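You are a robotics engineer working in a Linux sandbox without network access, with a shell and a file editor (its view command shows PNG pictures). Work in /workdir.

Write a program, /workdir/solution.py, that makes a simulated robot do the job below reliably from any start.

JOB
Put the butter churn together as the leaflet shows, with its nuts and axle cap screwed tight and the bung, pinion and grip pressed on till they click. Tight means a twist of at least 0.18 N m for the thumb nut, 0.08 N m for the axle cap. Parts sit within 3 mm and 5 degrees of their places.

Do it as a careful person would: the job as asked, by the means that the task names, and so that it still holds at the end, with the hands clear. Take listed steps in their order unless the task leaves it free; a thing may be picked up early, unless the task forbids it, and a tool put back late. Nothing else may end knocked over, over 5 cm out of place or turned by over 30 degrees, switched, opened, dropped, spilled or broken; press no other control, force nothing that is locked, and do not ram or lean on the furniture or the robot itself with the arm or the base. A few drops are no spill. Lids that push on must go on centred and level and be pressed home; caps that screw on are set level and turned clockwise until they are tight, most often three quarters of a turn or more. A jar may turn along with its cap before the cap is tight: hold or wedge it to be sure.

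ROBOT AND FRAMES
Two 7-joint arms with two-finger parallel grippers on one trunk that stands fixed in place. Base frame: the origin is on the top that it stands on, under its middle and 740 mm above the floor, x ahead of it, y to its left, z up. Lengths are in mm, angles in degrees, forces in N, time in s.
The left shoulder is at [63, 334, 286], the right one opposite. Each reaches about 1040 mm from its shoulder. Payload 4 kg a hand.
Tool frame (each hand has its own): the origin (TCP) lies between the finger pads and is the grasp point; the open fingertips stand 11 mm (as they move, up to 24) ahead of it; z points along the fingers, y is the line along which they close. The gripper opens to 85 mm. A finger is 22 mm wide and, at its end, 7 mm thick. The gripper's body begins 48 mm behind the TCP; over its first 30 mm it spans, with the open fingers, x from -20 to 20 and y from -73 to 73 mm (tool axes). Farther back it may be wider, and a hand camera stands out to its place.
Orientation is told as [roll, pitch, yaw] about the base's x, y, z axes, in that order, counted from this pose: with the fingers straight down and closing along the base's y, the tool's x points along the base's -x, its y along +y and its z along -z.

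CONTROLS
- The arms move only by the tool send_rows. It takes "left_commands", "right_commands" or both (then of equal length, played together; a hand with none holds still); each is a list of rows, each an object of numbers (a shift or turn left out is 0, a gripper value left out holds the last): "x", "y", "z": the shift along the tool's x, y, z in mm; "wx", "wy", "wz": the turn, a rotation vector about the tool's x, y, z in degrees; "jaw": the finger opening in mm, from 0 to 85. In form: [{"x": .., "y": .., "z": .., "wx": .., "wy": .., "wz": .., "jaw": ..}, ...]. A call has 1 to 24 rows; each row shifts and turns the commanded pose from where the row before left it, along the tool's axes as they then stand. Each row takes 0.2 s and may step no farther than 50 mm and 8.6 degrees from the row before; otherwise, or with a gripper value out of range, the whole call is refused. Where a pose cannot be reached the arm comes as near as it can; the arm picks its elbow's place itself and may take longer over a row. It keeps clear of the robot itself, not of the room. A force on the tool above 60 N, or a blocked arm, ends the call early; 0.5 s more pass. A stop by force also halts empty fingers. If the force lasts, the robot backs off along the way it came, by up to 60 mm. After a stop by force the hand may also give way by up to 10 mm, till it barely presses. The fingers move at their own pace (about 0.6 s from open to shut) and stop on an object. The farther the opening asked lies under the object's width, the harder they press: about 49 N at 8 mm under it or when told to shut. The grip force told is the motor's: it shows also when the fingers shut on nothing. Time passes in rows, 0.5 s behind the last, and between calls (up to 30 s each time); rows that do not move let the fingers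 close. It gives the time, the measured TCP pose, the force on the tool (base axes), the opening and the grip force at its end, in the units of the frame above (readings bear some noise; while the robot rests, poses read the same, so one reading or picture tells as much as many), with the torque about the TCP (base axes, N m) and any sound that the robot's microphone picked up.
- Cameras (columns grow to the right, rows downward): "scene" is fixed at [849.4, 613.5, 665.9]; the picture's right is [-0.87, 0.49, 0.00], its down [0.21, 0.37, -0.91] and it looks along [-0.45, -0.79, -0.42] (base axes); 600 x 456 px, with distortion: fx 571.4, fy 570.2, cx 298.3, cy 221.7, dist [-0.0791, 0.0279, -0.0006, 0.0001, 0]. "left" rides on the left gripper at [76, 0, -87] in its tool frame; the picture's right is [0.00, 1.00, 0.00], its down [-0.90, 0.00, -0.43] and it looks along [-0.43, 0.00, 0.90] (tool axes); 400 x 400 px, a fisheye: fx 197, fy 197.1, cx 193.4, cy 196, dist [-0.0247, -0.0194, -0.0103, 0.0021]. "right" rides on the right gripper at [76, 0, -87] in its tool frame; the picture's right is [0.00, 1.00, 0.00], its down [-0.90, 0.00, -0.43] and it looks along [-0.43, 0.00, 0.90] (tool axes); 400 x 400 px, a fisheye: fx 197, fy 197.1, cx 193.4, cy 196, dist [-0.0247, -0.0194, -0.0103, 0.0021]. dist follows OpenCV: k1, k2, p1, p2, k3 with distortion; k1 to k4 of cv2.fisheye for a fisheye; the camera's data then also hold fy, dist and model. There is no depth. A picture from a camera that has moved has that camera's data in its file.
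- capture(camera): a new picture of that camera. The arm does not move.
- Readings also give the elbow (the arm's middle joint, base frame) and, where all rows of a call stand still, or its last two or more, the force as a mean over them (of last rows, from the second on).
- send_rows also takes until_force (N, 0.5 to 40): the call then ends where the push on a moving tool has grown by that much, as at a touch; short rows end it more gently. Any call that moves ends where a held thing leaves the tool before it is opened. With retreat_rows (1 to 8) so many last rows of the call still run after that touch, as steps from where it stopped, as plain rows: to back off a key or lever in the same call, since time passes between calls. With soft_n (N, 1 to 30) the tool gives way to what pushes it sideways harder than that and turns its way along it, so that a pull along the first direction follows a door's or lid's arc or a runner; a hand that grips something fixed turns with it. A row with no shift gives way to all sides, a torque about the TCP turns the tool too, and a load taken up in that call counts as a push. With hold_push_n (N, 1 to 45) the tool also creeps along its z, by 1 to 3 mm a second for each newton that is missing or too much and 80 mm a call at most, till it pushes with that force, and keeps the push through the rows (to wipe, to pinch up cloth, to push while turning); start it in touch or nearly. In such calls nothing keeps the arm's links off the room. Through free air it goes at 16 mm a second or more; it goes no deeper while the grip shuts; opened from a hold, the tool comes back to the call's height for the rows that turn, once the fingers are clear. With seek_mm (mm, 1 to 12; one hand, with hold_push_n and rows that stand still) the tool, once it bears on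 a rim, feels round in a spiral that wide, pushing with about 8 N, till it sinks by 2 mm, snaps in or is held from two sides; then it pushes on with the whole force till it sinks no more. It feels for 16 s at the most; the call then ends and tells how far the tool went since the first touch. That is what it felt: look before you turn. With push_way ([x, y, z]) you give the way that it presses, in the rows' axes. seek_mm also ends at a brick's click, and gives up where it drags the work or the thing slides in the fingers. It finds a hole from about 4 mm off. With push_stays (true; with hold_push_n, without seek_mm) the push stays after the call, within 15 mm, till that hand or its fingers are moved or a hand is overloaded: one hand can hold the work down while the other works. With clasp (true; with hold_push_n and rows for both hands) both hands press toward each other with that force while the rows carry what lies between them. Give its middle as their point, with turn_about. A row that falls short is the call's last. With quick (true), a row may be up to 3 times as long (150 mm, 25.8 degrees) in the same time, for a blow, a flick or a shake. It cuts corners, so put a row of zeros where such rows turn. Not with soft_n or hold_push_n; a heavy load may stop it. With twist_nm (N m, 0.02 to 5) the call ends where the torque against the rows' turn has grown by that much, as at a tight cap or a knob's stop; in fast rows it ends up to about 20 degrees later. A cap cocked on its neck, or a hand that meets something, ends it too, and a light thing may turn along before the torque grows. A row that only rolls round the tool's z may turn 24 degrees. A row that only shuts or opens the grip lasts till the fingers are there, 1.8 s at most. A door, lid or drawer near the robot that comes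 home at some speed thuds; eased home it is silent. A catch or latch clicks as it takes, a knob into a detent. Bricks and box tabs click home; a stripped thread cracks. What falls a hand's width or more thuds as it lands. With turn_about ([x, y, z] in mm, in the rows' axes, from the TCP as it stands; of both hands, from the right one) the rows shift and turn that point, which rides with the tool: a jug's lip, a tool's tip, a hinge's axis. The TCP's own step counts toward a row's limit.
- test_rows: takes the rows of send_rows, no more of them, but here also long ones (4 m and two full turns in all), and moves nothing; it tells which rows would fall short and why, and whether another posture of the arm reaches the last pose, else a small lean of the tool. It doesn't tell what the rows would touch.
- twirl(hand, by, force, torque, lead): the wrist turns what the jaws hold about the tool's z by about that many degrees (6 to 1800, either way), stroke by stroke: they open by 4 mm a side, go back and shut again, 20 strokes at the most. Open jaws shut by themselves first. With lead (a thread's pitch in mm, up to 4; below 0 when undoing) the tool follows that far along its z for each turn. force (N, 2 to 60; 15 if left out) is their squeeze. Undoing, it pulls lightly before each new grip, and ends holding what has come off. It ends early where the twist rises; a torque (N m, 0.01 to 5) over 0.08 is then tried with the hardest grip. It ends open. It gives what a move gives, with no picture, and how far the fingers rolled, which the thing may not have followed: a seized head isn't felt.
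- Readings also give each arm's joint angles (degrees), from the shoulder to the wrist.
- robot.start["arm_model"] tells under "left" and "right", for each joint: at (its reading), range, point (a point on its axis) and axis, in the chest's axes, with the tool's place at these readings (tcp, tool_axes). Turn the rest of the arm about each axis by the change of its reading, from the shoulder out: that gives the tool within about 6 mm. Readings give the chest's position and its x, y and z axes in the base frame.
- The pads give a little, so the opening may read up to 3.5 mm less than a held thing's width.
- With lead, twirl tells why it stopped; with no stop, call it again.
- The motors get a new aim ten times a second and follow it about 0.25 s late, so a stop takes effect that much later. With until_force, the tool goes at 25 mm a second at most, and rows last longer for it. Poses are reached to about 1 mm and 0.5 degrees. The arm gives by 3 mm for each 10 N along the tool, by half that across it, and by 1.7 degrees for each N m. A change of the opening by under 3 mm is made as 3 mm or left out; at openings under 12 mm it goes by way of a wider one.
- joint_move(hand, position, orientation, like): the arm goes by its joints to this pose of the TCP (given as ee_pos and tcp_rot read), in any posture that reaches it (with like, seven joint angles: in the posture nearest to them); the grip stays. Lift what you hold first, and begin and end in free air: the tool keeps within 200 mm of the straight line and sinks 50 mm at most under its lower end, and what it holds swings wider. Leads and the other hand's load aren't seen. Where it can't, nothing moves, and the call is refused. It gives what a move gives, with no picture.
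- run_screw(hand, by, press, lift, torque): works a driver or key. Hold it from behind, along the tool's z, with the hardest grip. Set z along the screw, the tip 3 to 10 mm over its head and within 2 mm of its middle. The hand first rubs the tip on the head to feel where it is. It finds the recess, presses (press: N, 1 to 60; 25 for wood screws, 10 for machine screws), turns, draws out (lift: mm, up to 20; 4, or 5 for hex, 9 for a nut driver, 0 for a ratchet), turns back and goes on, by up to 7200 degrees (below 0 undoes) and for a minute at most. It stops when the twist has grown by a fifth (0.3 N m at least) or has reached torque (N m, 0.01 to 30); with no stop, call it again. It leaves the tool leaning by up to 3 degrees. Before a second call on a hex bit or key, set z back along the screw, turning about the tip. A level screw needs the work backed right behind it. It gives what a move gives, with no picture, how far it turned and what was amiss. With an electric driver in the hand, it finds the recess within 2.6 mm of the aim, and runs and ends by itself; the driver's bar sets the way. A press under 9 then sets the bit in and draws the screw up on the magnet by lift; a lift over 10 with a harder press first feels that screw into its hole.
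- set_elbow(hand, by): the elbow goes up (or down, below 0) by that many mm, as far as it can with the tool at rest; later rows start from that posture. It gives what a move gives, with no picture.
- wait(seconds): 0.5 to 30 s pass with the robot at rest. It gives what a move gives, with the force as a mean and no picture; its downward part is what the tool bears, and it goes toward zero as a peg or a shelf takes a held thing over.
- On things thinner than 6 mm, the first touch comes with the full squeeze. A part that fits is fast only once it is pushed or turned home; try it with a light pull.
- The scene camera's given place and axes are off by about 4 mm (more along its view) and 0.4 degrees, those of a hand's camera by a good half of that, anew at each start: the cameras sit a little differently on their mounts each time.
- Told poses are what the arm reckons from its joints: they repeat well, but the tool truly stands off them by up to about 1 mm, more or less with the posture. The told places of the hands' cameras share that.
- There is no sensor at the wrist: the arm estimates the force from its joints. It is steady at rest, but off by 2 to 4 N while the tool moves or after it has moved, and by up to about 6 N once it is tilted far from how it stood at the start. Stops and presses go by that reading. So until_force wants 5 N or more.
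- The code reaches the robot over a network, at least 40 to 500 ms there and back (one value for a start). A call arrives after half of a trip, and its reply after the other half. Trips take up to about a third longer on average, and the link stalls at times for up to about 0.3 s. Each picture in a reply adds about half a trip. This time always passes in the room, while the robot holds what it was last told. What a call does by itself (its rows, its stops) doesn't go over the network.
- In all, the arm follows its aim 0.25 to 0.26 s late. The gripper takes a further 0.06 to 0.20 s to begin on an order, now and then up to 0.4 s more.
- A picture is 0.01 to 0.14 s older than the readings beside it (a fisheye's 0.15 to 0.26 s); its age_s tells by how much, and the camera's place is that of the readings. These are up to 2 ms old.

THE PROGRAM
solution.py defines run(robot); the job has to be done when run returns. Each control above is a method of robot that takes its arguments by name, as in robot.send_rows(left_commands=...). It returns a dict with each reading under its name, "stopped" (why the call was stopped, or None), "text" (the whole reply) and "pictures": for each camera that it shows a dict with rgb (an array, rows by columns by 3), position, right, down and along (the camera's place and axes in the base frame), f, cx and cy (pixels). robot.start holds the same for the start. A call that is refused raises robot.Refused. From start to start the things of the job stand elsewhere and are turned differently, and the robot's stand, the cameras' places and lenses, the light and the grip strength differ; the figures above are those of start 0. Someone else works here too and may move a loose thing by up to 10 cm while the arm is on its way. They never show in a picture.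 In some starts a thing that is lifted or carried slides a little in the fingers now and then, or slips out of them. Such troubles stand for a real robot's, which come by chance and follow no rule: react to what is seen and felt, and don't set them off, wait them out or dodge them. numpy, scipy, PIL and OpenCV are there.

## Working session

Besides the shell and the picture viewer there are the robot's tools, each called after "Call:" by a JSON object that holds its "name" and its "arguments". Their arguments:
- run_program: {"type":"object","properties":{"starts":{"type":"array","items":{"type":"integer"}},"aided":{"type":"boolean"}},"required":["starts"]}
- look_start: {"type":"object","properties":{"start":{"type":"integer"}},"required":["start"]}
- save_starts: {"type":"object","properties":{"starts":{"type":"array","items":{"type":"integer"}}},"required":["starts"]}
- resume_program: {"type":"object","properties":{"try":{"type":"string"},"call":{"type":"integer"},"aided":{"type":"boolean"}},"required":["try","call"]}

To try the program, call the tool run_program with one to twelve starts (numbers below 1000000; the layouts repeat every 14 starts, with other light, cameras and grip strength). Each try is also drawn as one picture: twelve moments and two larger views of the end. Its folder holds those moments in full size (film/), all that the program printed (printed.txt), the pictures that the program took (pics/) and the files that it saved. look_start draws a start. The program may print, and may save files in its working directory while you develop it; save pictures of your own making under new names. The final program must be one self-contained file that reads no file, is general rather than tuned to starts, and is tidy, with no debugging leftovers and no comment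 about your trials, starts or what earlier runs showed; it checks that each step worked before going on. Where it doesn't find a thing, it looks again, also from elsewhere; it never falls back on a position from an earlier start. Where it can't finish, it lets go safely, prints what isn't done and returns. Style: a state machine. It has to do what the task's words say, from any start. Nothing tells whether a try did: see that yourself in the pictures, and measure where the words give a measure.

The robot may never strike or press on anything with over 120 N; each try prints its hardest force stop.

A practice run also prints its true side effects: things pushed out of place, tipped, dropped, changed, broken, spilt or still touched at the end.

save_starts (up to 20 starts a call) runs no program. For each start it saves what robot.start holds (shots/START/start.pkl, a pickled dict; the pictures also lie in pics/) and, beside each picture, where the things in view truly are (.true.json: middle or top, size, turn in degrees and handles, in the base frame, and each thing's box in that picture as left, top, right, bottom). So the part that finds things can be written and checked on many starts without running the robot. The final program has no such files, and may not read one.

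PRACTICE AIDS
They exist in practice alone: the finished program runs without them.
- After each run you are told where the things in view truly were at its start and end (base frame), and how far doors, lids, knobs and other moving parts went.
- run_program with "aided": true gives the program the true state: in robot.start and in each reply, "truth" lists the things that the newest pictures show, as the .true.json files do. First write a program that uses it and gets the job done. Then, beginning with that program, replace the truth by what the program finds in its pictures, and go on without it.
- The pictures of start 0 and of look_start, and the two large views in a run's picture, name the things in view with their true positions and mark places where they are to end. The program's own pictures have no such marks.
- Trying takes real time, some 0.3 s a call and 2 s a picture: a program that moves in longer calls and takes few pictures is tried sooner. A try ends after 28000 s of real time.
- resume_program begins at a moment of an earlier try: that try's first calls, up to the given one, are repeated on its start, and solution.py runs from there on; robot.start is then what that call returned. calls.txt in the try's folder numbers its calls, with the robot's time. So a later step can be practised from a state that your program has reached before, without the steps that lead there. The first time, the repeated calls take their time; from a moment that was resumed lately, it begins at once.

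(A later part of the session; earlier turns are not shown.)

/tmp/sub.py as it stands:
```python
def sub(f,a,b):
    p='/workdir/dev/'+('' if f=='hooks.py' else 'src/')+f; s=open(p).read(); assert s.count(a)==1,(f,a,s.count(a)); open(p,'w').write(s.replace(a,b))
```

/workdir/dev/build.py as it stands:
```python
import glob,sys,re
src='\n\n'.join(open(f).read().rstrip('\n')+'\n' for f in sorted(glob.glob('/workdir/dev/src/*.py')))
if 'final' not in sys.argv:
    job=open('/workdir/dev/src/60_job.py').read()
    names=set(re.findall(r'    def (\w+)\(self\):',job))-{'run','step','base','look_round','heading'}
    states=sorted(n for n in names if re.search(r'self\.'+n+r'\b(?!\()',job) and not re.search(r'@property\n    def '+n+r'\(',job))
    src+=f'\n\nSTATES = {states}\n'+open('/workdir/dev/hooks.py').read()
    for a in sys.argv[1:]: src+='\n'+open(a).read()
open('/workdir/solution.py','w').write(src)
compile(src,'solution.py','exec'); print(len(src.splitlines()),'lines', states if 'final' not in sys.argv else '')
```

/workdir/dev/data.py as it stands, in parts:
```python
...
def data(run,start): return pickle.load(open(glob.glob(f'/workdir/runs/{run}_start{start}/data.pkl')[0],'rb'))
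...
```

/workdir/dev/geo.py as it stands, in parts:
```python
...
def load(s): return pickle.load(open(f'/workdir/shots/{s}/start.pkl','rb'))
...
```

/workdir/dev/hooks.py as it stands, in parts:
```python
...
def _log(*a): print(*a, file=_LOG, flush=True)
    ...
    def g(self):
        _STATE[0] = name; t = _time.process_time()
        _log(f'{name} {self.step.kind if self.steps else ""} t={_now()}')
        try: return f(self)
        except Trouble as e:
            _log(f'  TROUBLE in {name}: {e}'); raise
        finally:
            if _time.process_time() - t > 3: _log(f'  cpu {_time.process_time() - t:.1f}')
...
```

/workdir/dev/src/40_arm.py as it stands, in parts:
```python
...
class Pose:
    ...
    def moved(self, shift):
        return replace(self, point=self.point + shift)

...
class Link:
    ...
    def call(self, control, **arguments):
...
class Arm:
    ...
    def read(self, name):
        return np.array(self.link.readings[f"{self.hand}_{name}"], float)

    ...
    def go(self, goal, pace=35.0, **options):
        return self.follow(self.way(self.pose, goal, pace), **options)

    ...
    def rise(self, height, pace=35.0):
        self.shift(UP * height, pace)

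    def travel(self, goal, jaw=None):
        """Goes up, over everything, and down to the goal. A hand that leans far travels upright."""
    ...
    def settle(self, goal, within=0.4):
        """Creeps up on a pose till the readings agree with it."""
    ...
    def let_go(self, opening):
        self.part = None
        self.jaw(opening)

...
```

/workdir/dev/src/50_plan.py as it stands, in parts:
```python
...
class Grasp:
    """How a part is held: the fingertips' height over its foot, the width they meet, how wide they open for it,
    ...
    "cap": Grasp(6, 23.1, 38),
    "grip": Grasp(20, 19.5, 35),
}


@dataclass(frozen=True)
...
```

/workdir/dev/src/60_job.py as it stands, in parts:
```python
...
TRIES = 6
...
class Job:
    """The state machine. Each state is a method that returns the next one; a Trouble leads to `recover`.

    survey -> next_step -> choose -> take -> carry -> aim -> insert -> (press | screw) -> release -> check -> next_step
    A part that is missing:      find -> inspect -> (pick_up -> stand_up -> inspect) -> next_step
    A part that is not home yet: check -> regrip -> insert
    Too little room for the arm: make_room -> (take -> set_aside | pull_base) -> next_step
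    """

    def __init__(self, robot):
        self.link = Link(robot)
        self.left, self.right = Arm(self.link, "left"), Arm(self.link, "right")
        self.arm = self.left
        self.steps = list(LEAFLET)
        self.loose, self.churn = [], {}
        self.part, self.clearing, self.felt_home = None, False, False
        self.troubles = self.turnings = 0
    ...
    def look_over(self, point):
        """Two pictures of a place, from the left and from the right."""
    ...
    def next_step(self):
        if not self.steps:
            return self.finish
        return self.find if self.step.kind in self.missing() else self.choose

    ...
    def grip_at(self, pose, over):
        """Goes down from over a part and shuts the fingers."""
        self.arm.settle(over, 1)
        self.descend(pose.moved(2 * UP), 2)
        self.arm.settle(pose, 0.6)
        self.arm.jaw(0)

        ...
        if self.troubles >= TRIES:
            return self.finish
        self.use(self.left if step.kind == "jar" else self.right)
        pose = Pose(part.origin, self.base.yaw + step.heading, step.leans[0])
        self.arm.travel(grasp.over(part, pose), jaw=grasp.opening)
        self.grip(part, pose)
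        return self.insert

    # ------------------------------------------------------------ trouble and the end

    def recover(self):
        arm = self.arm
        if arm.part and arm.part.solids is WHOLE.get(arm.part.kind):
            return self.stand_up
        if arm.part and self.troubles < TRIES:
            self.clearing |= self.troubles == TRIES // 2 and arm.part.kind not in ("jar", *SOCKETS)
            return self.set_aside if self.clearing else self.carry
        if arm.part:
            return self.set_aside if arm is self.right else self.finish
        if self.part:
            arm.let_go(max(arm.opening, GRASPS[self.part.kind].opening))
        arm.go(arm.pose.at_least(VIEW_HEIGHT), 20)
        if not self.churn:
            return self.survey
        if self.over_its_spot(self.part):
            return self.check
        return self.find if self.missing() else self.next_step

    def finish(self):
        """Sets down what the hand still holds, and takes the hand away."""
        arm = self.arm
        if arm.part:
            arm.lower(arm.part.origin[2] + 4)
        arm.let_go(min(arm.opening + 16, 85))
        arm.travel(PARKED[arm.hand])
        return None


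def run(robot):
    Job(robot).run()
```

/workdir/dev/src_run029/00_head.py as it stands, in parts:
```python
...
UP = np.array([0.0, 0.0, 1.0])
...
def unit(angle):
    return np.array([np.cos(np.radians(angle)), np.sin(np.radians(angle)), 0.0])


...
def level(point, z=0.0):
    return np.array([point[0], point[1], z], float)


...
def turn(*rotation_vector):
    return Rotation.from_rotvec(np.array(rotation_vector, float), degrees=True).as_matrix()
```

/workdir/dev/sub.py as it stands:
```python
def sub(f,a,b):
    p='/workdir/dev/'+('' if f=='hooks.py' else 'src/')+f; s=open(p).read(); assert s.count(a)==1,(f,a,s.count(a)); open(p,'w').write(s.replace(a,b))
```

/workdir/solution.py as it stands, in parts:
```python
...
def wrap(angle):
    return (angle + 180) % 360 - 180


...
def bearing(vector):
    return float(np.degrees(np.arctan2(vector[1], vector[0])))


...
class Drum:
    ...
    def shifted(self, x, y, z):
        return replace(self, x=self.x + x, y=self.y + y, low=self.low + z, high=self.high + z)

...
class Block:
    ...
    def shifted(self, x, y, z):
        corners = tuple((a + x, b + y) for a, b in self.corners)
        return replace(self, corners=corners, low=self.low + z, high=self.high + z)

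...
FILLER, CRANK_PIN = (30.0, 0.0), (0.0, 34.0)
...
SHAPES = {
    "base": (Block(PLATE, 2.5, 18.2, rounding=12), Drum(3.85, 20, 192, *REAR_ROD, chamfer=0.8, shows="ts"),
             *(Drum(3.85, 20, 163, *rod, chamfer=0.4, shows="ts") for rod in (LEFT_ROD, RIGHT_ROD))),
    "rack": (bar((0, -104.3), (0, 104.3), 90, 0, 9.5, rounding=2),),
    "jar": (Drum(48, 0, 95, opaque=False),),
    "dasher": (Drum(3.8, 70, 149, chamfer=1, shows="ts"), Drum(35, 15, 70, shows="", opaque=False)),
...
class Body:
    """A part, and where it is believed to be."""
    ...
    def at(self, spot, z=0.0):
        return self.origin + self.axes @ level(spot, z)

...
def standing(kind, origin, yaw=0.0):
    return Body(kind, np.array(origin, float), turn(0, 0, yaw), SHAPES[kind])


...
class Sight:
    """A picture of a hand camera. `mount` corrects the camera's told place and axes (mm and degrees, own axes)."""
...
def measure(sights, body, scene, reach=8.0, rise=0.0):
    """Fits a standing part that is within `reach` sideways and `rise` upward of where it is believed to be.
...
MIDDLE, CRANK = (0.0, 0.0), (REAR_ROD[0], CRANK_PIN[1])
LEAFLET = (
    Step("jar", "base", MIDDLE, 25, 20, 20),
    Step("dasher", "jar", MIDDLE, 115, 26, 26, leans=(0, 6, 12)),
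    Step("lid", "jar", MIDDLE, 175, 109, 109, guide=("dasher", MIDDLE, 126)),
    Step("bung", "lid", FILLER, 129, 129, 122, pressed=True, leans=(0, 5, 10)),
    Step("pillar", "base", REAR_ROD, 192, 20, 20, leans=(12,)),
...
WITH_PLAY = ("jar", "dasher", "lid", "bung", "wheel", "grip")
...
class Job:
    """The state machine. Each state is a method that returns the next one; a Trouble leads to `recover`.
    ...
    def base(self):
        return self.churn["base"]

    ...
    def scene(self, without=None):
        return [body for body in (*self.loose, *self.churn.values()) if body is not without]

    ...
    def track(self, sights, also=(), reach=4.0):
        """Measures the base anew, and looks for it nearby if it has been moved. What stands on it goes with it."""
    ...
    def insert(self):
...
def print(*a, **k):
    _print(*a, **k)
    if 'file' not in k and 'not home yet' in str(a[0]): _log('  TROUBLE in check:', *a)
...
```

```bash
cd /workdir; python3 dev/build.py final; ls dev; cat > dev/evalreview.py <<'E'
import sys,glob,pickle,numpy as np
sys.path.insert(0,'/workdir')
from solution import *
np.set_printoptions(precision=1,suppress=True,linewidth=200)
from multiprocessing import Pool
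def one(d):
    R=pickle.load(open(d+'/data.pkl','rb')); out=[d[5:]]
    for kind,turner,handle,spot in (('pinion','lid','bung',FILLER),('grip','wheel','grip',CRANK_PIN)):
        rs=[r for r in R if r['tag']=='check' and r['kind']==kind][-2:]
        sights=[Sight(r['pic'],r['pos'],r['rot'],r['w'],r['mount']) for r in rs]
        r=rs[-1]
        j=Job.__new__(Job); j.loose=[]; j.churn={}
        for k,o,a in r['scene']:
            b=Body(k,o.copy(),a.copy(),SHAPES[k])
            if k=='base' or (k in WITH_PLAY and o[2]>15): j.churn[k]=b
            else: j.loose.append(b)
        done=len(LEAFLET)-r['left']+1
        for s in LEAFLET[:done]:
            if s.kind not in WITH_PLAY: j.base.solids+=tuple(x.shifted(*s.spot,s.home) for x in SHAPES[s.kind])
        if kind=='grip': j.churn['grip']=standing('grip',j.base.at(CRANK,167))
        j.track(sights)
        T={t['name'].split()[-1]:t for t in r['truth']}
        t,h=j.churn[turner],j.churn[handle]
        s1=measure(sights,t,j.scene(),3); s2=measure(sights,h,j.scene(),8)
        ang=wrap(bearing(h.origin-t.origin)-bearing(spot)-j.base.yaw)
        out.append(f"{turner} {s1:.2f} {s2:.2f} est {ang:5.1f} own {wrap(t.yaw-j.base.yaw):5.1f} true {wrap(T[turner]['yaw']-T['base']['yaw']):5.1f}")
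    return ' | '.join(out)
with Pool(4) as p:
    for l in p.map(one,sorted(glob.glob('runs/028_*')+glob.glob('runs/029_*')+glob.glob('runs/030_*'))): print(l)
E
nproc; time python3 dev/evalreview.py
```

```text
1643 lines 
D
L
LL
S
build.py
data.py
droptest.py
evalaim.py
evaltake.py
falls.py
fallsim.py
falltest.py
geo.py
hooks.py
kin.py
lib0.py
lib1.py
mont.py
plansim.py
plansim2.py
pose0.py
pose1.py
probe_tail.py
slide.pkl
src
src_ctx5
src_run029
sub.py
sum.py
t_58.py
t_base.py
t_cap.py
t_conf.py
t_grip.py
t_moves.py
t_slide.py
t_table.py
tune.py
vis.py
2
028_start41 | lid 0.74 0.72 est   0.5 own  -2.7 true   0.0 | wheel 0.58 0.63 est  -1.5 own  -1.0 true  -2.0
029_start42 | lid 0.71 0.68 est  -0.2 own  -3.0 true  -1.0 | wheel 0.55 0.61 est  -1.2 own   1.1 true  -2.0
029_start43 | lid 0.74 0.70 est  -0.1 own   4.3 true   1.0 | wheel 0.60 0.66 est  -0.9 own   0.1 true  -2.0
029_start44 | lid 0.75 0.70 est  -0.4 own  -3.4 true  -1.0 | wheel 0.56 0.62 est  -0.9 own  -0.6 true  -1.0
029_start45 | lid 0.77 0.72 est   0.3 own   3.1 true   0.0 | wheel 0.56 0.63 est   0.0 own  -0.8 true   0.0
029_start46 | lid 0.72 0.71 est   0.2 own   3.7 true   0.0 | wheel 0.55 0.59 est   0.2 own   1.5 true  -1.0
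029_start47 | lid 0.78 0.70 est  -1.3 own  -4.2 true  -1.0 | wheel 0.60 0.58 est   2.4 own   1.6 true   2.0
029_start48 | lid 0.81 0.74 est   0.5 own   4.3 true   0.0 | wheel 0.63 0.67 est  -0.4 own   0.9 true  -1.0
029_start49 | lid 0.74 0.72 est   0.0 own   3.8 true   0.0 | wheel 0.58 0.63 est  -1.6 own   2.7 true  -1.0
029_start50 | lid 0.76 0.73 est  -0.5 own   2.8 true   0.0 | wheel 0.57 0.68 est  -0.7 own  -2.4 true  -1.0
029_start51 | lid 0.76 0.69 est  -0.4 own  -2.5 true   0.0 | wheel 0.64 0.66 est   0.0 own   0.3 true  -1.0
029_start52 | lid 0.75 0.70 est  -0.8 own  -3.4 true  -1.0 | wheel 0.66 0.59 est   0.6 own   0.6 true   0.0
029_start53 | lid 0.77 0.69 est  -0.6 own  -3.4 true   0.0 | wheel 0.60 0.62 est   1.8 own  -2.9 true   2.0
030_start14 | lid 0.78 0.69 est  -0.2 own   3.2 true   1.0 | wheel 0.57 0.67 est  -0.0 own  -0.9 true   0.0
030_start16 | lid 0.81 0.72 est  -5.5 own  -7.3 true  -6.0 | wheel 0.60 0.66 est   0.7 own   2.4 true   0.0
030_start26 | lid 0.74 0.72 est  -0.1 own  -1.7 true   0.0 | wheel 0.57 0.62 est  -0.3 own  -4.8 true   0.0
030_start30 | lid 0.75 0.72 est  -0.4 own  -1.8 true   0.0 | wheel 0.63 0.60 est   1.4 own   0.4 true   1.0
030_start40 | lid 0.79 0.73 est  -0.8 own  -3.2 true  -1.0 | wheel 0.61 0.58 est  -1.1 own   3.1 true  -2.0
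030_start45 | lid 0.76 0.67 est  -0.2 own   3.7 true   0.0 | wheel 0.51 0.63 est   1.5 own  -0.8 true   1.0
030_start54 | lid 0.79 0.72 est  -1.2 own  -3.9 true  -1.0 | wheel 0.65 0.68 est   0.4 own  -2.4 true   0.0
030_start55 | lid 0.76 0.68 est  -0.5 own  -3.8 true  -1.0 | wheel 0.62 0.56 est  -0.5 own  -1.9 true   0.0
030_start56 | lid 0.80 0.75 est   0.3 own   1.8 true   1.0 | wheel 0.64 0.66 est  -1.2 own   0.3 true  -1.0
030_start57 | lid 0.81 0.73 est  -0.1 own  -2.2 true   0.0 | wheel 0.57 0.68 est  -1.1 own   0.5 true  -1.0
030_start58 | lid 0.77 0.70 est  -0.0 own  -3.1 true   0.0 | wheel 0.66 0.60 est  -0.7 own  -1.8 true  -1.0
030_start59 | lid 0.79 0.69 est  -1.2 own  -4.3 true  -1.0 | wheel 0.63 0.68 est   0.2 own  -1.4 true   0.0
real	0m12.261s
user	0m21.832s
sys	0m1.733s
```

```bash
cd /workdir; cp -r dev/src dev/src_run030; python3 - <<'E'
import sys
sys.path.insert(0,'/workdir/dev')
from sub import sub
sub('60_job.py', '''        if not self.steps:
            return self.finish
        return self.find if''', '''        if not self.steps:
            return self.review
        return self.find if''')
sub('60_job.py', '''    # ------------------------------------------------------------ trouble and the end

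''', '''    # ------------------------------------------------------------ trouble and the end

    def review(self):
        """Looks whether the lid, which is free to turn, still has its bung to the front."""
        lid, bung = self.churn["lid"], self.churn["bung"]
        sights = self.look_over(lid.origin)
        self.track(sights)
        measure(sights, lid, self.scene(), 3)
        measure(sights, bung, self.scene())
        askew = wrap(bearing(bung.origin - lid.origin) - self.base.yaw)
        if abs(askew) < 3.5:
            return self.finish
        self.troubles += 1
        if self.troubles >= TRIES:
            print(f"not done: the lid stays {abs(askew):.1f} degrees askew")
            return self.finish
        self.part = bung
        return self.turn_lid

    def turn_lid(self):
        """Reaches down between the bridge's arms and draws the bung to the front."""
        arm, bung, grasp = self.arm, self.part, BUNG_UNDER_BRIDGE
        pose = grasp.pose(bung.origin, self.base.yaw)
        over = pose.moved(40 * UP)
        arm.travel(over, jaw=grasp.opening)
        self.grip_at(pose, over)
        bung.origin = level(self.churn["lid"].origin + self.base.axes @ level(FILLER), bung.origin[2])
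        arm.settle(grasp.pose(bung.origin, self.base.yaw))
        arm.let_go(grasp.opening)
        arm.rise(40, 10)
        return self.review

''')
sub('60_job.py', '''        if not self.churn:
            return self.survey
''', '''        if not self.churn:
            return self.survey
        if not self.steps:
            return self.review
''')
sub('60_job.py', '''    A part that is not home yet: check -> regrip -> insert
    Too little room for the arm: make_room -> (take -> set_aside | pull_base) -> next_step
''', '''    A part that is not home yet: check -> regrip -> insert
    Too little room for the arm: make_room -> (take -> set_aside | pull_base) -> next_step
    After the last step:         review -> (turn_lid -> review) -> finish
''')
sub('50_plan.py', '''    "grip": Grasp(20, 19.5, 35),
}
''', '''    "grip": Grasp(20, 19.5, 35),
}
BUNG_UNDER_BRIDGE = Grasp(11, 20.8, 27, spot=(7.5, 0))
''')
E
tail -5 runs/030_start16/calls.txt | cut -c1-200
python3 - <<'E'
import pickle,numpy as np
R=pickle.load(open('/workdir/runs/030_start16/data.pkl','rb')); r=R[-1]
sc=[(k,o.round(2).tolist(),round(float(np.degrees(np.arctan2(a[1,0],a[0,0]))),2)) for k,o,a in r['scene']]
open('/workdir/dev/lidtest.py','w').write(f'''
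def run(robot):
    j = _J[0] = Job(robot); arm = j.arm = j.right
    j.link.call('wait', seconds=0.5)
    arm.mount[:] = {r['mount'].round(3).tolist()}
    for k, o, y in {sc}:
        b = standing(k, o, y)
        if k == 'rack': j.loose.append(b)
        else: j.churn[k] = b
    for s in LEAFLET:
        if s.kind not in WITH_PLAY: j.base.solids += tuple(x.shifted(*s.spot, s.home) for x in SHAPES[s.kind])
    j.churn['grip'] = standing('grip', j.base.at(CRANK, 167)); j.steps = []
    def tell(tag):
        T = robot.capture(camera='scene')['truth']
        _log('TELL', tag, [(t['name'].split()[-1], t['centre'], t['yaw'], t['tilt']) for t in T if t['name'].split()[-1] in ('base', 'lid', 'bung', 'jar', 'wheel')])
    j.survey = j.review
    try:
        tell('start'); j.run(); tell('fixed')
        for a in (6, -8, 10, -12):
            j.troubles = 0; bung = j.part = j.churn['bung']; g = BUNG_UNDER_BRIDGE
            pose = g.pose(bung.origin, j.base.yaw); over = pose.moved(40 * UP)
            arm.travel(over, jaw=g.opening); j.grip_at(pose, over)
            arm.go(g.pose(level(j.churn['lid'].origin + 30 * unit(j.base.yaw + a), bung.origin[2]), j.base.yaw), 2)
            arm.let_go(g.opening); arm.rise(40, 10); j.part = None
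            tell(f'skewed {{a}}'); j.run(); tell('fixed')
    finally:
        _pk.dump(_REC, open('data.pkl', 'wb'))
''')
print(sc)
E
python3 dev/build.py dev/lidtest.py
```

```text
716 1619.6 s capture
717 1621.0 s send_rows
718 1624.5 s send_rows
719 1625.6 s send_rows
720 1625.8 s capture
[('rack', [102.83, -630.63, 0.0], -23.62), ('base', [268.71, -426.79, 0.0], 3.97), ('jar', [268.62, -427.62, 20.0], 3.91), ('dasher', [269.03, -427.13, 26.0], 4.12), ('lid', [269.0, -426.85, 109.0], -3.01), ('bung', [298.48, -426.62, 122.0], 3.93), ('wheel', [203.73, -431.95, 159.0], 6.34)]
1796 lines ['aim', 'carry', 'check', 'choose', 'find', 'finish', 'insert', 'inspect', 'make_room', 'next_step', 'pick_up', 'press', 'press_on_top', 'pull_base', 'recover', 'regrip', 'release', 'review', 'screw', 'set_aside', 'stand_up', 'survey', 'take', 'thread_jar', 'turn_lid']
```

Call:
{"name": "resume_program", "arguments": {"try": "030_start16", "call": 719, "aided": true}}

```text
start 16: the program ran to its end; ended at 1819 s after 141 calls; force stops 0; side effects: none; picture: runs/031_start16/film.png
truly, at the start (base frame, mm): churn base middle [210.0, -395.0, 96.0], turned 90.0 degrees; churn jar middle [94.0, -204.0, 48.0], turned 63.0 degrees; paddle dasher middle [132.0, -561.0, 85.0], turned 111.0 degrees; churn lid middle [246.0, -104.0, 13.0], turned 93.0 degrees; pillar middle [55.0, -698.0, 70.0], turned 66.0 degrees; pillar middle [76.0, -650.0, 70.0], turned 66.0 degrees; pillar middle [97.0, -603.0, 70.0], turned 66.0 degrees; gear bridge middle [295.0, -607.0, 10.0], turned 79.0 degrees; bearing bush middle [104.0, -691.0, 20.0], turned 66.0 degrees; gear wheel middle [246.0, -236.0, 12.0], turned 84.0 degrees; filler bung middle [125.0, -643.0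, 20.0], turned 66.0 degrees; thumb nut middle [361.0, -487.0, 7.0], turned 80.0 degrees; thumb nut middle [381.0, -416.0, 7.0], turned 91.0 degrees; pinion middle [350.0, -361.0, 12.0], turned 111.0 degrees; axle cap middle [424.0, -318.0, 10.0], turned 129.0 degrees; crank grip middle [371.0, -218.0, 20.0], turned 77.0 degrees
truly, at the end (base frame, mm): churn base middle [259.0, -427.0, 96.0], turned 94.0 degrees; churn jar middle [269.0, -427.0, 68.0], turned 130.0 degrees; paddle dasher middle [268.0, -427.0, 101.0], turned -172.0 degrees; churn lid middle [269.0, -428.0, 122.0], turned 92.0 degrees; pillar middle [300.0, -362.0, 80.0], turned 151.0 degrees; pillar middle [203.0, -431.0, 80.0], turned 157.0 degrees; pillar middle [308.0, -486.0, 80.0], turned 152.0 degrees; gear bridge middle [254.0, -428.0, 149.0], turned 94.0 degrees; bearing bush middle [269.0, -428.0, 149.0], turned 143.0 degrees; gear wheel middle [204.0, -431.0, 171.0], turned 96.0 degrees; filler bung middle [299.0, -427.0, 131.0], turned 111.0 degrees; thumb nut middle [309.0, -486.0, 157.0], turned 131.0 degrees; thumb nut middle [300.0, -362.0, 157.0], turned 95.0 degrees; pinion middle [268.0, -427.0, 171.0], turned 116.0 degrees; axle cap middle [204.0, -431.0, 188.0], turned 133.0 degrees; crank grip middle [200.0, -397.0, 187.0], turned 12.0 degrees
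```

```bash
cd /workdir; dev/S 031_start16 | cut -c1-260; cat runs/031_start16/printed.txt; dev/D 031_start16 'turn_lid' 'review' 200 | head -40
```

```text
TELL start [('base', [259.0, -427.0, 96.0], 94.0, 0), ('jar', [269.0, -426.0, 68.0], 129.0, 0), ('lid', [269.0, -427.0, 122.0], 88.0, 0), ('wheel', [204.0, -431.0, 171.0], 94.0, 0), ('bung', [299.0, -427.0, 131.0], 113.0, 0)]
review t=1626.8
 look #0 
 look #1 
 fit 0.66/1797 moved [0. 0.2 0.] base [269.2 -426.6 0.] y4.0 ERR [-0.1 -0.3 0.] dy-0.0
 fit 0.80/338 moved [0.1 0.1 0.] lid [269.6 -426.5 109.] y-4.4 ERR [0.6 0.5 0.] dy-2.4
 fit 0.76/100 moved [0. 0.2 0.] bung [300. -427.3 122.] y3.9 ERR [1. -0.3 0.]
turn_lid t=1637.5
review t=1655.2
 look #2 
 look #3 
 fit 0.70/1735 moved [-0.1 0.1 0.] base [269.1 -426.5 0.] y4.0 ERR [-0.2 -0.3 0.] dy-0.0
 fit 0.77/345 moved [0.2 -0.1 0.] lid [269.6 -425.4 109.] y-2.0 ERR [0.6 -0.4 -0.] dy-1.0
 fit 0.75/101 moved [-0.3 -0.2 0.] bung [300.1 -425.6 122.] y3.9 ERR [1.1 0.4 -0.]
turn_lid t=1665.0
review t=1682.2
 look #4 
 look #5 
 fit 0.69/1740 moved [0.1 0.1 0.] base [269.2 -426.4 0.] y3.9 ERR [-0.1 -0.1 0.] dy-0.1
 fit 0.77/346 moved [-0.1 0.1 0.] lid [269.3 -425.2 109.] y-0.1 ERR [0.3 -0.2 -0.] dy-2.1
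 fit 0.73/100 moved [-0.1 0. 0.] bung [299.6 -424.2 122.] y3.9 ERR [0.6 -0.2 -0.]
finish t=1692.2
TELL fixed [('base', [259.0, -427.0, 96.0], 94.0, 0), ('jar', [269.0, -425.0, 68.0], 130.0, 0), ('lid', [269.0, -425.0, 122.0], 92.0, 0), ('wheel', [204.0, -431.0, 171.0], 95.0, 0), ('bung', [299.0, -424.0, 131.0], 113.0, 0)]
TELL skewed 6 [('base', [259.0, -427.0, 96.0], 94.0, 0), ('jar', [269.0, -425.0, 68.0], 130.0, 0), ('lid', [269.0, -425.0, 122.0], 94.0, 0), ('wheel', [204.0, -431.0, 171.0], 95.0, 0), ('bung', [299.0, -423.0, 131.0], 113.0, 0)]
review t=1711.5
 look #6 
 look #7 
 fit 0.68/1735 moved [0.2 -0.1 0.] base [268.9 -426.5 0.] y4.0 ERR [-0.5 -0.2 0.] dy-0.0
 fit 0.78/344 moved [-0. 0.1 0.] lid [268.9 -425.2 109.] y1.9 ERR [-0.1 -0.2 -0.] dy-2.1
 fit 0.75/102 moved [-0.1 0.2 0.] bung [299.1 -423.1 122.] y3.9 ERR [0.1 -0.1 -0.]
finish t=1721.7
TELL fixed [('base', [259.0, -427.0, 96.0], 94.0, 0), ('jar', [269.0, -425.0, 68.0], 130.0, 0), ('lid', [269.0, -425.0, 122.0], 94.0, 0), ('wheel', [204.0, -431.0, 171.0], 95.0, 0), ('bung', [299.0, -423.0, 131.0], 113.0, 0)]
TELL skewed -8 [('base', [259.0, -427.0, 96.0], 94.0, 0), ('jar', [269.0, -427.0, 68.0], 130.0, 0), ('lid', [269.0, -428.0, 122.0], 93.0, 0), ('wheel', [204.0, -431.0, 171.0], 95.0, 0), ('bung', [299.0, -427.0, 131.0], 112.0, 0)]
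review t=1740.4
 look #8 
 look #9 
 fit 0.65/1740 moved [-0.2 0.3 0.] base [269.2 -426.7 0.] y3.9 ERR [-0.1 -0.4 0.] dy-0.1
 fit 0.74/360 moved [0.1 -0. 0.] lid [269.3 -428.1 109.] y-0.9 ERR [0.3 -0.1 -0.] dy-3.9
 fit 0.71/99 moved [0.3 -0.3 0.] bung [299.7 -426.6 122.] y3.9 ERR [0.7 0.4 -0.]
finish t=1750.8
TELL fixed [('base', [259.0, -427.0, 96.0], 94.0, 0), ('jar', [269.0, -427.0, 68.0], 130.0, 0), ('lid', [269.0, -428.0, 122.0], 93.0, 0), ('wheel', [204.0, -431.0, 171.0], 95.0, 0), ('bung', [299.0, -427.0, 131.0], 112.0, 0)]
TELL skewed 10 [('base', [259.0, -427.0, 96.0], 94.0, 0), ('jar', [269.0, -426.0, 68.0], 130.0, 0), ('lid', [268.0, -425.0, 122.0], 93.0, 0), ('wheel', [204.0, -431.0, 171.0], 96.0, 0), ('bung', [298.0, -424.0, 131.0], 113.0, 0)]
review t=1772.0
 look #10 
 look #11 
 fit 0.69/1797 moved [-0.2 0.2 0.] base [269. -426.5 0.] y4.0 ERR [-0.4 -0.3 0.] dy-0.0
 fit 0.80/336 moved [-0.1 -0.2 0.] lid [268.6 -425.4 109.] y1.1 ERR [0.6 -0.4 -0.] dy-1.9
 fit 0.75/102 moved [-0.6 -0.2 0.] bung [298.9 -423.6 122.] y3.9 ERR [0.9 0.4 -0.]
finish t=1782.2
TELL fixed [('base', [259.0, -427.0, 96.0], 94.0, 0), ('jar', [269.0, -426.0, 68.0], 130.0, 0), ('lid', [268.0, -425.0, 122.0], 93.0, 0), ('wheel', [204.0, -431.0, 171.0], 96.0, 0), ('bung', [298.0, -424.0, 131.0], 113.0, 0)]
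TELL skewed -12 [('base', [259.0, -427.0, 96.0], 94.0, 0), ('jar', [269.0, -427.0, 68.0], 130.0, 0), ('lid', [269.0, -428.0, 122.0], 92.0, 0), ('wheel', [204.0, -431.0, 171.0], 96.0, 0), ('bung', [299.0, -427.0, 131.0], 111.0, 0)]
review t=1801.5
 look #12 
 look #13 
 fit 0.68/1735 moved [0.1 -0.2 0.] base [269.1 -426.7 0.] y4.0 ERR [-0.3 -0.4 0.] dy-0.0
 fit 0.78/363 moved [-0. -0.2 0.] lid [269. -428. 109.] y-1.8 ERR [-0. -0. -0.] dy-3.8
 fit 0.73/99 moved [0.3 -0.1 0.] bung [299.3 -426.9 122.] y3.9 ERR [0.3 0.1 -0.]
finish t=1811.7
TELL fixed [('base', [259.0, -427.0, 96.0], 94.0, 0), ('jar', [269.0, -427.0, 68.0], 130.0, 0), ('lid', [269.0, -428.0, 122.0], 92.0, 0), ('wheel', [204.0, -431.0, 171.0], 96.0, 0), ('bung', [299.0, -427.0, 131.0], 111.0, 0)]
turn_lid t=1637.5
 . 1639.7 5 [307.9 -426.7 239.7] h4.0 l0.2 F[0.6 1.1 1.3] w27.3
 . 1641.0 3 [307.5 -427.3 197.5] h4.1 l0.0 F[0.7 0.3 1.] w27.3
 . 1643.2 8 uf: 10 [307.4 -427.2 158.7] h4.1 l0.0 F[0.9 1.2 2.6] w27.3
 . 1644.1 1 [307.3 -426.7 158.3] h4.1 l0.0 F[0.7 1.6 1.4] w27.3
 . 1645.4 1 [307.4 -426.3 158.7] h3.6 l0.0 F[1.3 0.6 0.1] w20.3
 . 1646.3 1 [307.8 -425.8 158.8] h4.1 l-0.2 F[1.1 -0.9 6.6] w20.3
 . 1647.2 1 [307.6 -424.8 158.5] h4.2 l-0.2 F[1.5 -3.2 7.3] w20.3
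 . 1648.2 1 [307.5 -424.7 158.5] h4.1 l-0.2 F[2.5 -4.3 9.4] w20.3
 . 1649.1 1 [307.6 -424.7 158.5] h4.0 l-0.2 F[2. -4. 12.1] w20.3
 . 1650.1 1 [307.7 -424.4 158.4] h4.0 l0.2 F[1.4 -6.1 10.7] w20.3
 . 1650.9 1 [307.7 -424.3 158.4] h4.0 l0.2 F[0.6 -6.2 13.5] w20.3
 . 1651.8 1 [307.6 -424.3 158.4] h4.0 l-0.1 F[0. -5.2 13.8] w20.3
 . 1653.5 1 [307.5 -424.4 158.4] h4.1 l-0.1 F[3.4 1. 2.4] w27.3
 . 1655.2 5 [305.2 -421.4 193.5] h3.8 l-0.1 F[2.1 1.6 -0.3] w27.3
review t=1655.2
turn_lid t=1665.0
 . 1668.9 13 [307.3 -425.5 239.7] h4.0 l0.1 F[-0.4 2.7 1.4] w27.3
 . 1670.2 3 [307.3 -425.1 196.8] h3.8 l-0.1 F[2.7 -0.6 1.5] w27.3
 . 1672.5 8 uf: 10 [307.3 -425.1 158.7] h3.8 l-0.1 F[1.9 1.1 1.6] w27.3
 . 1673.4 1 [308.3 -424.7 159.3] h4.3 l0.1 F[1.7 0.5 1.2] w27.3
 . 1674.3 1 [307.9 -425. 157.4] h3.8 l-0.2 F[0.1 0. 1.] w27.3
 . 1675.5 1 [307.8 -425. 157.4] h3.8 l-0.1 F[0.1 -0.3 1.] w20.3
 . 1676.5 1 [307.4 -424.5 157.6] h4.0 l-0.1 F[1.2 -2.2 0.7] w20.3
 . 1677.3 1 [307.4 -424.1 157.6] h4.2 l0.0 F[-0.1 -5.3 1.1] w20.3
 . 1678.2 1 [307.4 -424.1 157.6] h4.2 l0.0 F[-0.1 -5.1 1.1] w20.3
 . 1679.1 1 [307.3 -423.1 157.6] h4.0 l-0.2 F[1.2 -4.3 1.6] w20.3
 . 1680.6 1 [307.3 -423.2 157.5] h4.0 l-0.2 F[0.6 1.1 1.5] w27.3
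 . 1682.2 5 [306.2 -421.6 197.5] h3.6 l0.0 F[0.9 0.6 0.4] w27.3
review t=1682.2
```

```bash
cd /workdir; python3 - <<'E'
import sys
sys.path.insert(0,'/workdir/dev')
from sub import sub
sub('60_job.py', '''        askew = wrap(bearing(bung.origin - lid.origin) - self.base.yaw)
        if abs(askew) < 3.5:
            return self.finish
        self.troubles += 1
        if self.troubles >= TRIES:
            print(f"not done: the lid stays {abs(askew):.1f} degrees askew")
''', '''        lid.axes = turn(0, 0, bearing(bung.origin - lid.origin))
        askew = abs(wrap(lid.yaw - self.base.yaw))
        if askew < 3.5:
            return self.finish
        self.troubles += 1
        if self.troubles >= TRIES:
            print(f"not done: the lid stays {askew:.1f} degrees askew")
''')
sub('60_job.py', '''        """Reaches down between the bridge's arms and draws the bung to the front."""
        arm, bung, grasp = self.arm, self.part, BUNG_UNDER_BRIDGE
''', '''        """Reaches down between the bridge's arms and turns the lid back by its bung."""
        arm, bung, grasp = self.arm, self.part, BUNG_UNDER_BRIDGE
        askew = wrap(self.churn["lid"].yaw - self.base.yaw)
''')
sub('60_job.py', '''        bung.origin = level(self.churn["lid"].origin + self.base.axes @ level(FILLER), bung.origin[2])
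        arm.settle(grasp.pose(bung.origin, self.base.yaw))
''', '''        bung.origin = self.base.at(FILLER, bung.origin[2])
        arm.settle(grasp.pose(bung.origin, self.base.yaw - askew))
''')
s=open('/workdir/dev/lidtest.py').read()
s=s.replace("arm.go(g.pose(level(j.churn['lid'].origin + 30 * unit(j.base.yaw + a), bung.origin[2]), j.base.yaw), 2)","arm.settle(g.pose(level(j.base.origin + 30 * unit(j.base.yaw + a), bung.origin[2]), j.base.yaw + a))")
open('/workdir/dev/lidtest.py','w').write(s)
E
python3 dev/build.py dev/lidtest.py | cut -c1-20
```

```text
1798 lines ['aim', '
```

Call:
{"name": "resume_program", "arguments": {"try": "030_start16", "call": 719, "aided": true}}

```text
start 16: the program ran to its end; ended at 1915 s after 226 calls; force stops 0; side effects: none; picture: runs/032_start16/film.png
truly, at the start (base frame, mm): churn base middle [210.0, -395.0, 96.0], turned 90.0 degrees; churn jar middle [94.0, -204.0, 48.0], turned 63.0 degrees; paddle dasher middle [132.0, -561.0, 85.0], turned 111.0 degrees; churn lid middle [246.0, -104.0, 13.0], turned 93.0 degrees; pillar middle [55.0, -698.0, 70.0], turned 66.0 degrees; pillar middle [76.0, -650.0, 70.0], turned 66.0 degrees; pillar middle [97.0, -603.0, 70.0], turned 66.0 degrees; gear bridge middle [295.0, -607.0, 10.0], turned 79.0 degrees; bearing bush middle [104.0, -691.0, 20.0], turned 66.0 degrees; gear wheel middle [246.0, -236.0, 12.0], turned 84.0 degrees; filler bung middle [125.0, -643.0, 20.0], turned 66.0 degrees; thumb nut middle [361.0, -487.0, 7.0], turned 80.0 degrees; thumb nut middle [381.0, -416.0, 7.0], turned 91.0 degrees; pinion middle [350.0, -361.0, 12.0], turned 111.0 degrees; axle cap middle [424.0, -318.0, 10.0], turned 129.0 degrees; crank grip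 middle [371.0, -218.0, 20.0], turned 77.0 degrees
truly, at the end (base frame, mm): churn base middle [259.0, -427.0, 96.0], turned 94.0 degrees; churn jar middle [269.0, -427.0, 68.0], turned 138.0 degrees; paddle dasher middle [268.0, -427.0, 101.0], turned -163.0 degrees; churn lid middle [269.0, -428.0, 122.0], turned 94.0 degrees; pillar middle [300.0, -362.0, 80.0], turned 150.0 degrees; pillar middle [203.0, -431.0, 80.0], turned 156.0 degrees; pillar middle [308.0, -486.0, 80.0], turned 152.0 degrees; gear bridge middle [254.0, -428.0, 149.0], turned 94.0 degrees; bearing bush middle [269.0, -428.0, 149.0], turned 151.0 degrees; gear wheel middle [203.0, -431.0, 171.0], turned 94.0 degrees; filler bung middle [299.0, -425.0, 131.0], turned 118.0 degrees; thumb nut middle [309.0, -486.0, 157.0], turned 131.0 degrees; thumb nut middle [301.0, -363.0, 157.0], turned 95.0 degrees; pinion middle [269.0, -427.0, 171.0], turned 125.0 degrees; axle cap middle [204.0, -431.0, 188.0], turned 133.0 degrees; crank grip middle [201.0, -397.0, 187.0], turned 11.0 degrees
```

```bash
cd /workdir; dev/S 032_start16 | grep -v "fit\|look" | cut -c1-230; cat runs/032_start16/printed.txt; dev/D 032_start16 'turn_lid' 'review' 200 | head -60
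```

```text
TELL start [('base', [259.0, -427.0, 96.0], 94.0, 0), ('jar', [269.0, -426.0, 68.0], 129.0, 0), ('lid', [269.0, -427.0, 122.0], 88.0, 0), ('wheel', [204.0, -431.0, 171.0], 94.0, 0), ('bung', [299.0, -427.0, 131.0], 113.0, 0)]
review t=1626.8
turn_lid t=1637.4
review t=1650.5
finish t=1660.4
TELL fixed [('base', [259.0, -427.0, 96.0], 94.0, 0), ('jar', [268.0, -427.0, 68.0], 130.0, 0), ('lid', [268.0, -427.0, 122.0], 93.0, 0), ('wheel', [204.0, -431.0, 171.0], 94.0, 0), ('bung', [298.0, -425.0, 131.0], 118.0, 0)]
TELL skewed 6 [('base', [259.0, -427.0, 96.0], 94.0, 0), ('jar', [268.0, -426.0, 68.0], 131.0, 0), ('lid', [269.0, -426.0, 122.0], 98.0, 0), ('wheel', [204.0, -431.0, 171.0], 94.0, 0), ('bung', [299.0, -422.0, 131.0], 123.0, 0)]
review t=1685.3
turn_lid t=1695.3
review t=1715.8
finish t=1725.9
TELL fixed [('base', [259.0, -427.0, 96.0], 94.0, 0), ('jar', [268.0, -427.0, 68.0], 131.0, 0), ('lid', [269.0, -428.0, 122.0], 94.0, 0), ('wheel', [204.0, -431.0, 171.0], 94.0, 0), ('bung', [299.0, -425.0, 131.0], 119.0, 0)]
TELL skewed -8 [('base', [259.0, -427.0, 96.0], 94.0, 0), ('jar', [269.0, -427.0, 68.0], 130.0, 0), ('lid', [269.0, -428.0, 122.0], 86.0, 0), ('wheel', [204.0, -431.0, 171.0], 94.0, 0), ('bung', [299.0, -430.0, 131.0], 111.0, 0)]
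review t=1748.3
turn_lid t=1758.7
review t=1773.8
finish t=1783.6
TELL fixed [('base', [259.0, -427.0, 96.0], 94.0, 0), ('jar', [268.0, -427.0, 68.0], 130.0, 0), ('lid', [268.0, -427.0, 122.0], 93.0, 0), ('wheel', [204.0, -431.0, 171.0], 94.0, 0), ('bung', [298.0, -425.0, 131.0], 117.0, 0)]
TELL skewed 10 [('base', [259.0, -427.0, 96.0], 94.0, 0), ('jar', [268.0, -427.0, 68.0], 131.0, 0), ('lid', [268.0, -427.0, 122.0], 102.0, 0), ('wheel', [203.0, -431.0, 171.0], 95.0, 0), ('bung', [298.0, -421.0, 131.0], 126.0, 0)]
review t=1808.3
turn_lid t=1818.6
review t=1834.1
finish t=1844.2
TELL fixed [('base', [259.0, -427.0, 96.0], 94.0, 0), ('jar', [268.0, -427.0, 68.0], 131.0, 0), ('lid', [267.0, -427.0, 122.0], 94.0, 0), ('wheel', [203.0, -431.0, 171.0], 95.0, 0), ('bung', [297.0, -425.0, 131.0], 119.0, 0)]
TELL skewed -12 [('base', [259.0, -427.0, 96.0], 94.0, 0), ('jar', [268.0, -427.0, 68.0], 130.0, 0), ('lid', [269.0, -427.0, 122.0], 82.0, 0), ('wheel', [203.0, -431.0, 171.0], 95.0, 0), ('bung', [299.0, -431.0, 131.0], 107.0, 0)]
review t=1870.6
turn_lid t=1881.2
review t=1900.3
finish t=1909.9
TELL fixed [('base', [259.0, -427.0, 96.0], 94.0, 0), ('jar', [269.0, -427.0, 68.0], 138.0, 0), ('lid', [269.0, -428.0, 122.0], 94.0, 0), ('wheel', [203.0, -431.0, 171.0], 94.0, 0), ('bung', [299.0, -425.0, 131.0], 118.0, 0)]
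turn_lid t=1637.4
 . 1639.6 5 [308.2 -426.7 239.] h4.1 l0.4 F[-0.3 1.1 1.] w27.3
 . 1640.9 3 [306.7 -427.2 196.9] h3.7 l0.0 F[1. 0.6 1.1] w27.3
 . 1643.1 8 uf: 10 [306.8 -426.5 159.] h3.7 l0.0 F[0. 1. 2.1] w27.3
 . 1644.0 1 [308.6 -427.4 158.] h4.1 l-0.3 F[1.8 0.7 1.] w27.3
 . 1644.9 1 [307.8 -426.8 157.9] h4.1 l-0.3 F[1.5 -0.6 -0.8] w27.3
 . 1646.0 1 [307.8 -426.8 158.] h4.0 l-0.3 F[1.6 -0.3 -0.7] w20.3
 . 1646.8 1 [306.3 -423. 158.] h9.6 l0.2 F[0.2 2.3 1.7] w20.3
 . 1647.7 1 [306.5 -423.2 158.] h9.6 l0.3 F[-1. 3.9 4.8] w20.3
 . 1648.8 1 [306.6 -423.2 157.1] h9.6 l0.3 F[0.3 2.6 1.3] w27.3
 . 1650.5 5 [306.2 -423.6 197.5] h9.6 l0.2 F[-0.5 0.6 0.1] w27.3
review t=1650.5
turn_lid t=1695.3
 . 1699.1 13 [307.4 -421.9 239.8] h4.1 l0.1 F[-1.1 0.8 0.5] w27.3
 . 1700.4 3 [306.7 -421.5 197.] h3.4 l0.0 F[0.8 1.1 1.9] w27.3
 . 1702.7 8 uf: 10 [306.6 -421.5 159.6] h3.4 l0.0 F[-0.4 1.1 1.3] w27.3
 . 1703.6 1 [306.7 -421.3 158.8] h3.9 l-0.1 F[-0.5 -0.1 1.4] w27.3
 . 1704.5 1 [307. -422.5 157.9] h3.9 l-0.1 F[-0.6 0. 1.2] w27.3
 . 1705.3 1 [306.4 -421.5 158.] h3.9 l0.1 F[1.3 -0.5 1.6] w27.3
 . 1706.4 1 [306.5 -421.5 157.9] h3.9 l0.1 F[1.4 -0.8 1.7] w20.6
 . 1707.3 1 [306.9 -423.8 158.] h0.3 l0.0 F[-0.1 1.7 2.8] w20.6
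 . 1708.2 1 [306.9 -423.9 158.] h0.3 l-0.1 F[0. 1.7 2.6] w20.6
 . 1709.0 1 [306.9 -424.7 157.8] h0.2 l-0.2 F[0.8 2.8 3.7] w20.6
 . 1709.9 1 [306.8 -425. 157.8] h0.1 l0.0 F[0. 2. 3.9] w20.6
 . 1710.8 1 [306.7 -424.9 157.7] h0.1 l0.0 F[0.2 0.6 6.3] w20.6
 . 1711.7 1 [306.7 -425. 157.7] h0.1 l0.0 F[0.1 0.6 6.1] w20.6
 . 1712.6 1 [306.7 -424.9 157.7] h0.1 l0.0 F[0.1 0.6 6.1] w20.6
 . 1714.1 1 [306.5 -424.9 157.7] h0.1 l0.0 F[-1.1 1.1 1.3] w27.3
 . 1715.8 5 [305.5 -424.5 196.6] h0.1 l0.0 F[2. 1.5 1.1] w27.3
review t=1715.8
turn_lid t=1758.7
 . 1762.8 13 [307.6 -429.4 238.1] h3.9 l0.2 F[1.3 1. -0.4] w27.3
 . 1764.0 3 [307. -429.1 198.] h4.3 l-0.2 F[0.7 1. 0.] w27.3
 . 1766.4 8 uf: 10 [307. -428.8 159.5] h4.3 l-0.2 F[1.1 0.7 2.5] w27.3
 . 1767.3 1 [307.2 -429.2 157.9] h4.0 l-0.2 F[2. 1. 0.9] w27.3
 . 1768.5 1 [307.1 -429.3 157.8] h3.9 l-0.2 F[2. 0.5 1.2] w20.3
 . 1769.6 2 [306.1 -423.1 158.] h11.8 l-0.1 F[1.1 1.1 1.2] w20.3
 . 1770.6 1 [306.2 -423.1 158.] h11.7 l-0.1 F[1. 1.4 1.1] w20.3
 . 1772.1 1 [306.5 -423. 158.] h11.7 l-0.1 F[1.8 0.2 2.9] w27.3
 . 1773.8 5 [306.7 -422.8 198.6] h11.7 l-0.1 F[-0.4 0.5 1.9] w27.3
review t=1773.8
turn_lid t=1818.6
 . 1822.8 13 [306.3 -420.3 240.3] h4.3 l0.0 F[0.7 1.9 0.5] w27.3
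 . 1824.1 3 [305.4 -419.7 197.2] h3.6 l0.1 F[0.2 1.4 0.7] w27.3
 . 1826.4 8 uf: 10 [305. -420. 159.9] h3.6 l0.1 F[0.6 1.1 0.4] w27.3
 . 1827.3 1 [305.8 -419.9 157.5] h4.1 l0.0 F[-0.2 2. 1.] w27.3
 . 1828.4 1 [306.2 -419.7 157.6] h4.0 l0.0 F[1.7 3. 1.7] w20.6
 . 1829.3 1 [307.1 -425.1 157.7] h-3.3 l-0.1 F[-0.2 2.3 1.1] w20.6
 . 1830.1 1 [306.6 -425.4 157.6] h-3.2 l-0.1 F[0.9 2.8 0.8] w20.6
 . 1831.1 1 [306.4 -425.2 157.6] h-3.2 l0.1 F[0.1 1.5 2.5] w20.6
 . 1832.4 1 [305.6 -424.6 157.3] h-3.2 l0.1 F[-1. 2.4 0.1] w27.3
 . 1834.1 5 [305.8 -425.3 197.4] h-3.3 l0.1 F[0. 1.1 0.7] w27.3
review t=1834.1
turn_lid t=1881.2
 . 1885.1 13 [306.8 -430.4 239.4] h3.8 l0.0 F[1.1 -1.9 2.7] w27.3
 . 1886.3 3 [306.6 -430.8 196.8] h3.6 l0.3 F[1.5 1.5 2.3] w27.3
 . 1888.6 8 uf: 10 [306.6 -430.7 159.4] h3.6 l0.3 F[2.2 2.1 0.8] w27.3
 . 1889.5 1 [306.5 -430.6 158.6] h3.6 l-0.2 F[-0.5 2.1 0.7] w27.3
 . 1890.6 1 [306.5 -430.7 158.7] h3.6 l-0.2 F[-0.5 1.8 1.] w20.3
 . 1891.7 2 [306.7 -423.6 158.5] h15.7 l-0.2 F[1.2 -0.4 4.7] w20.3
```

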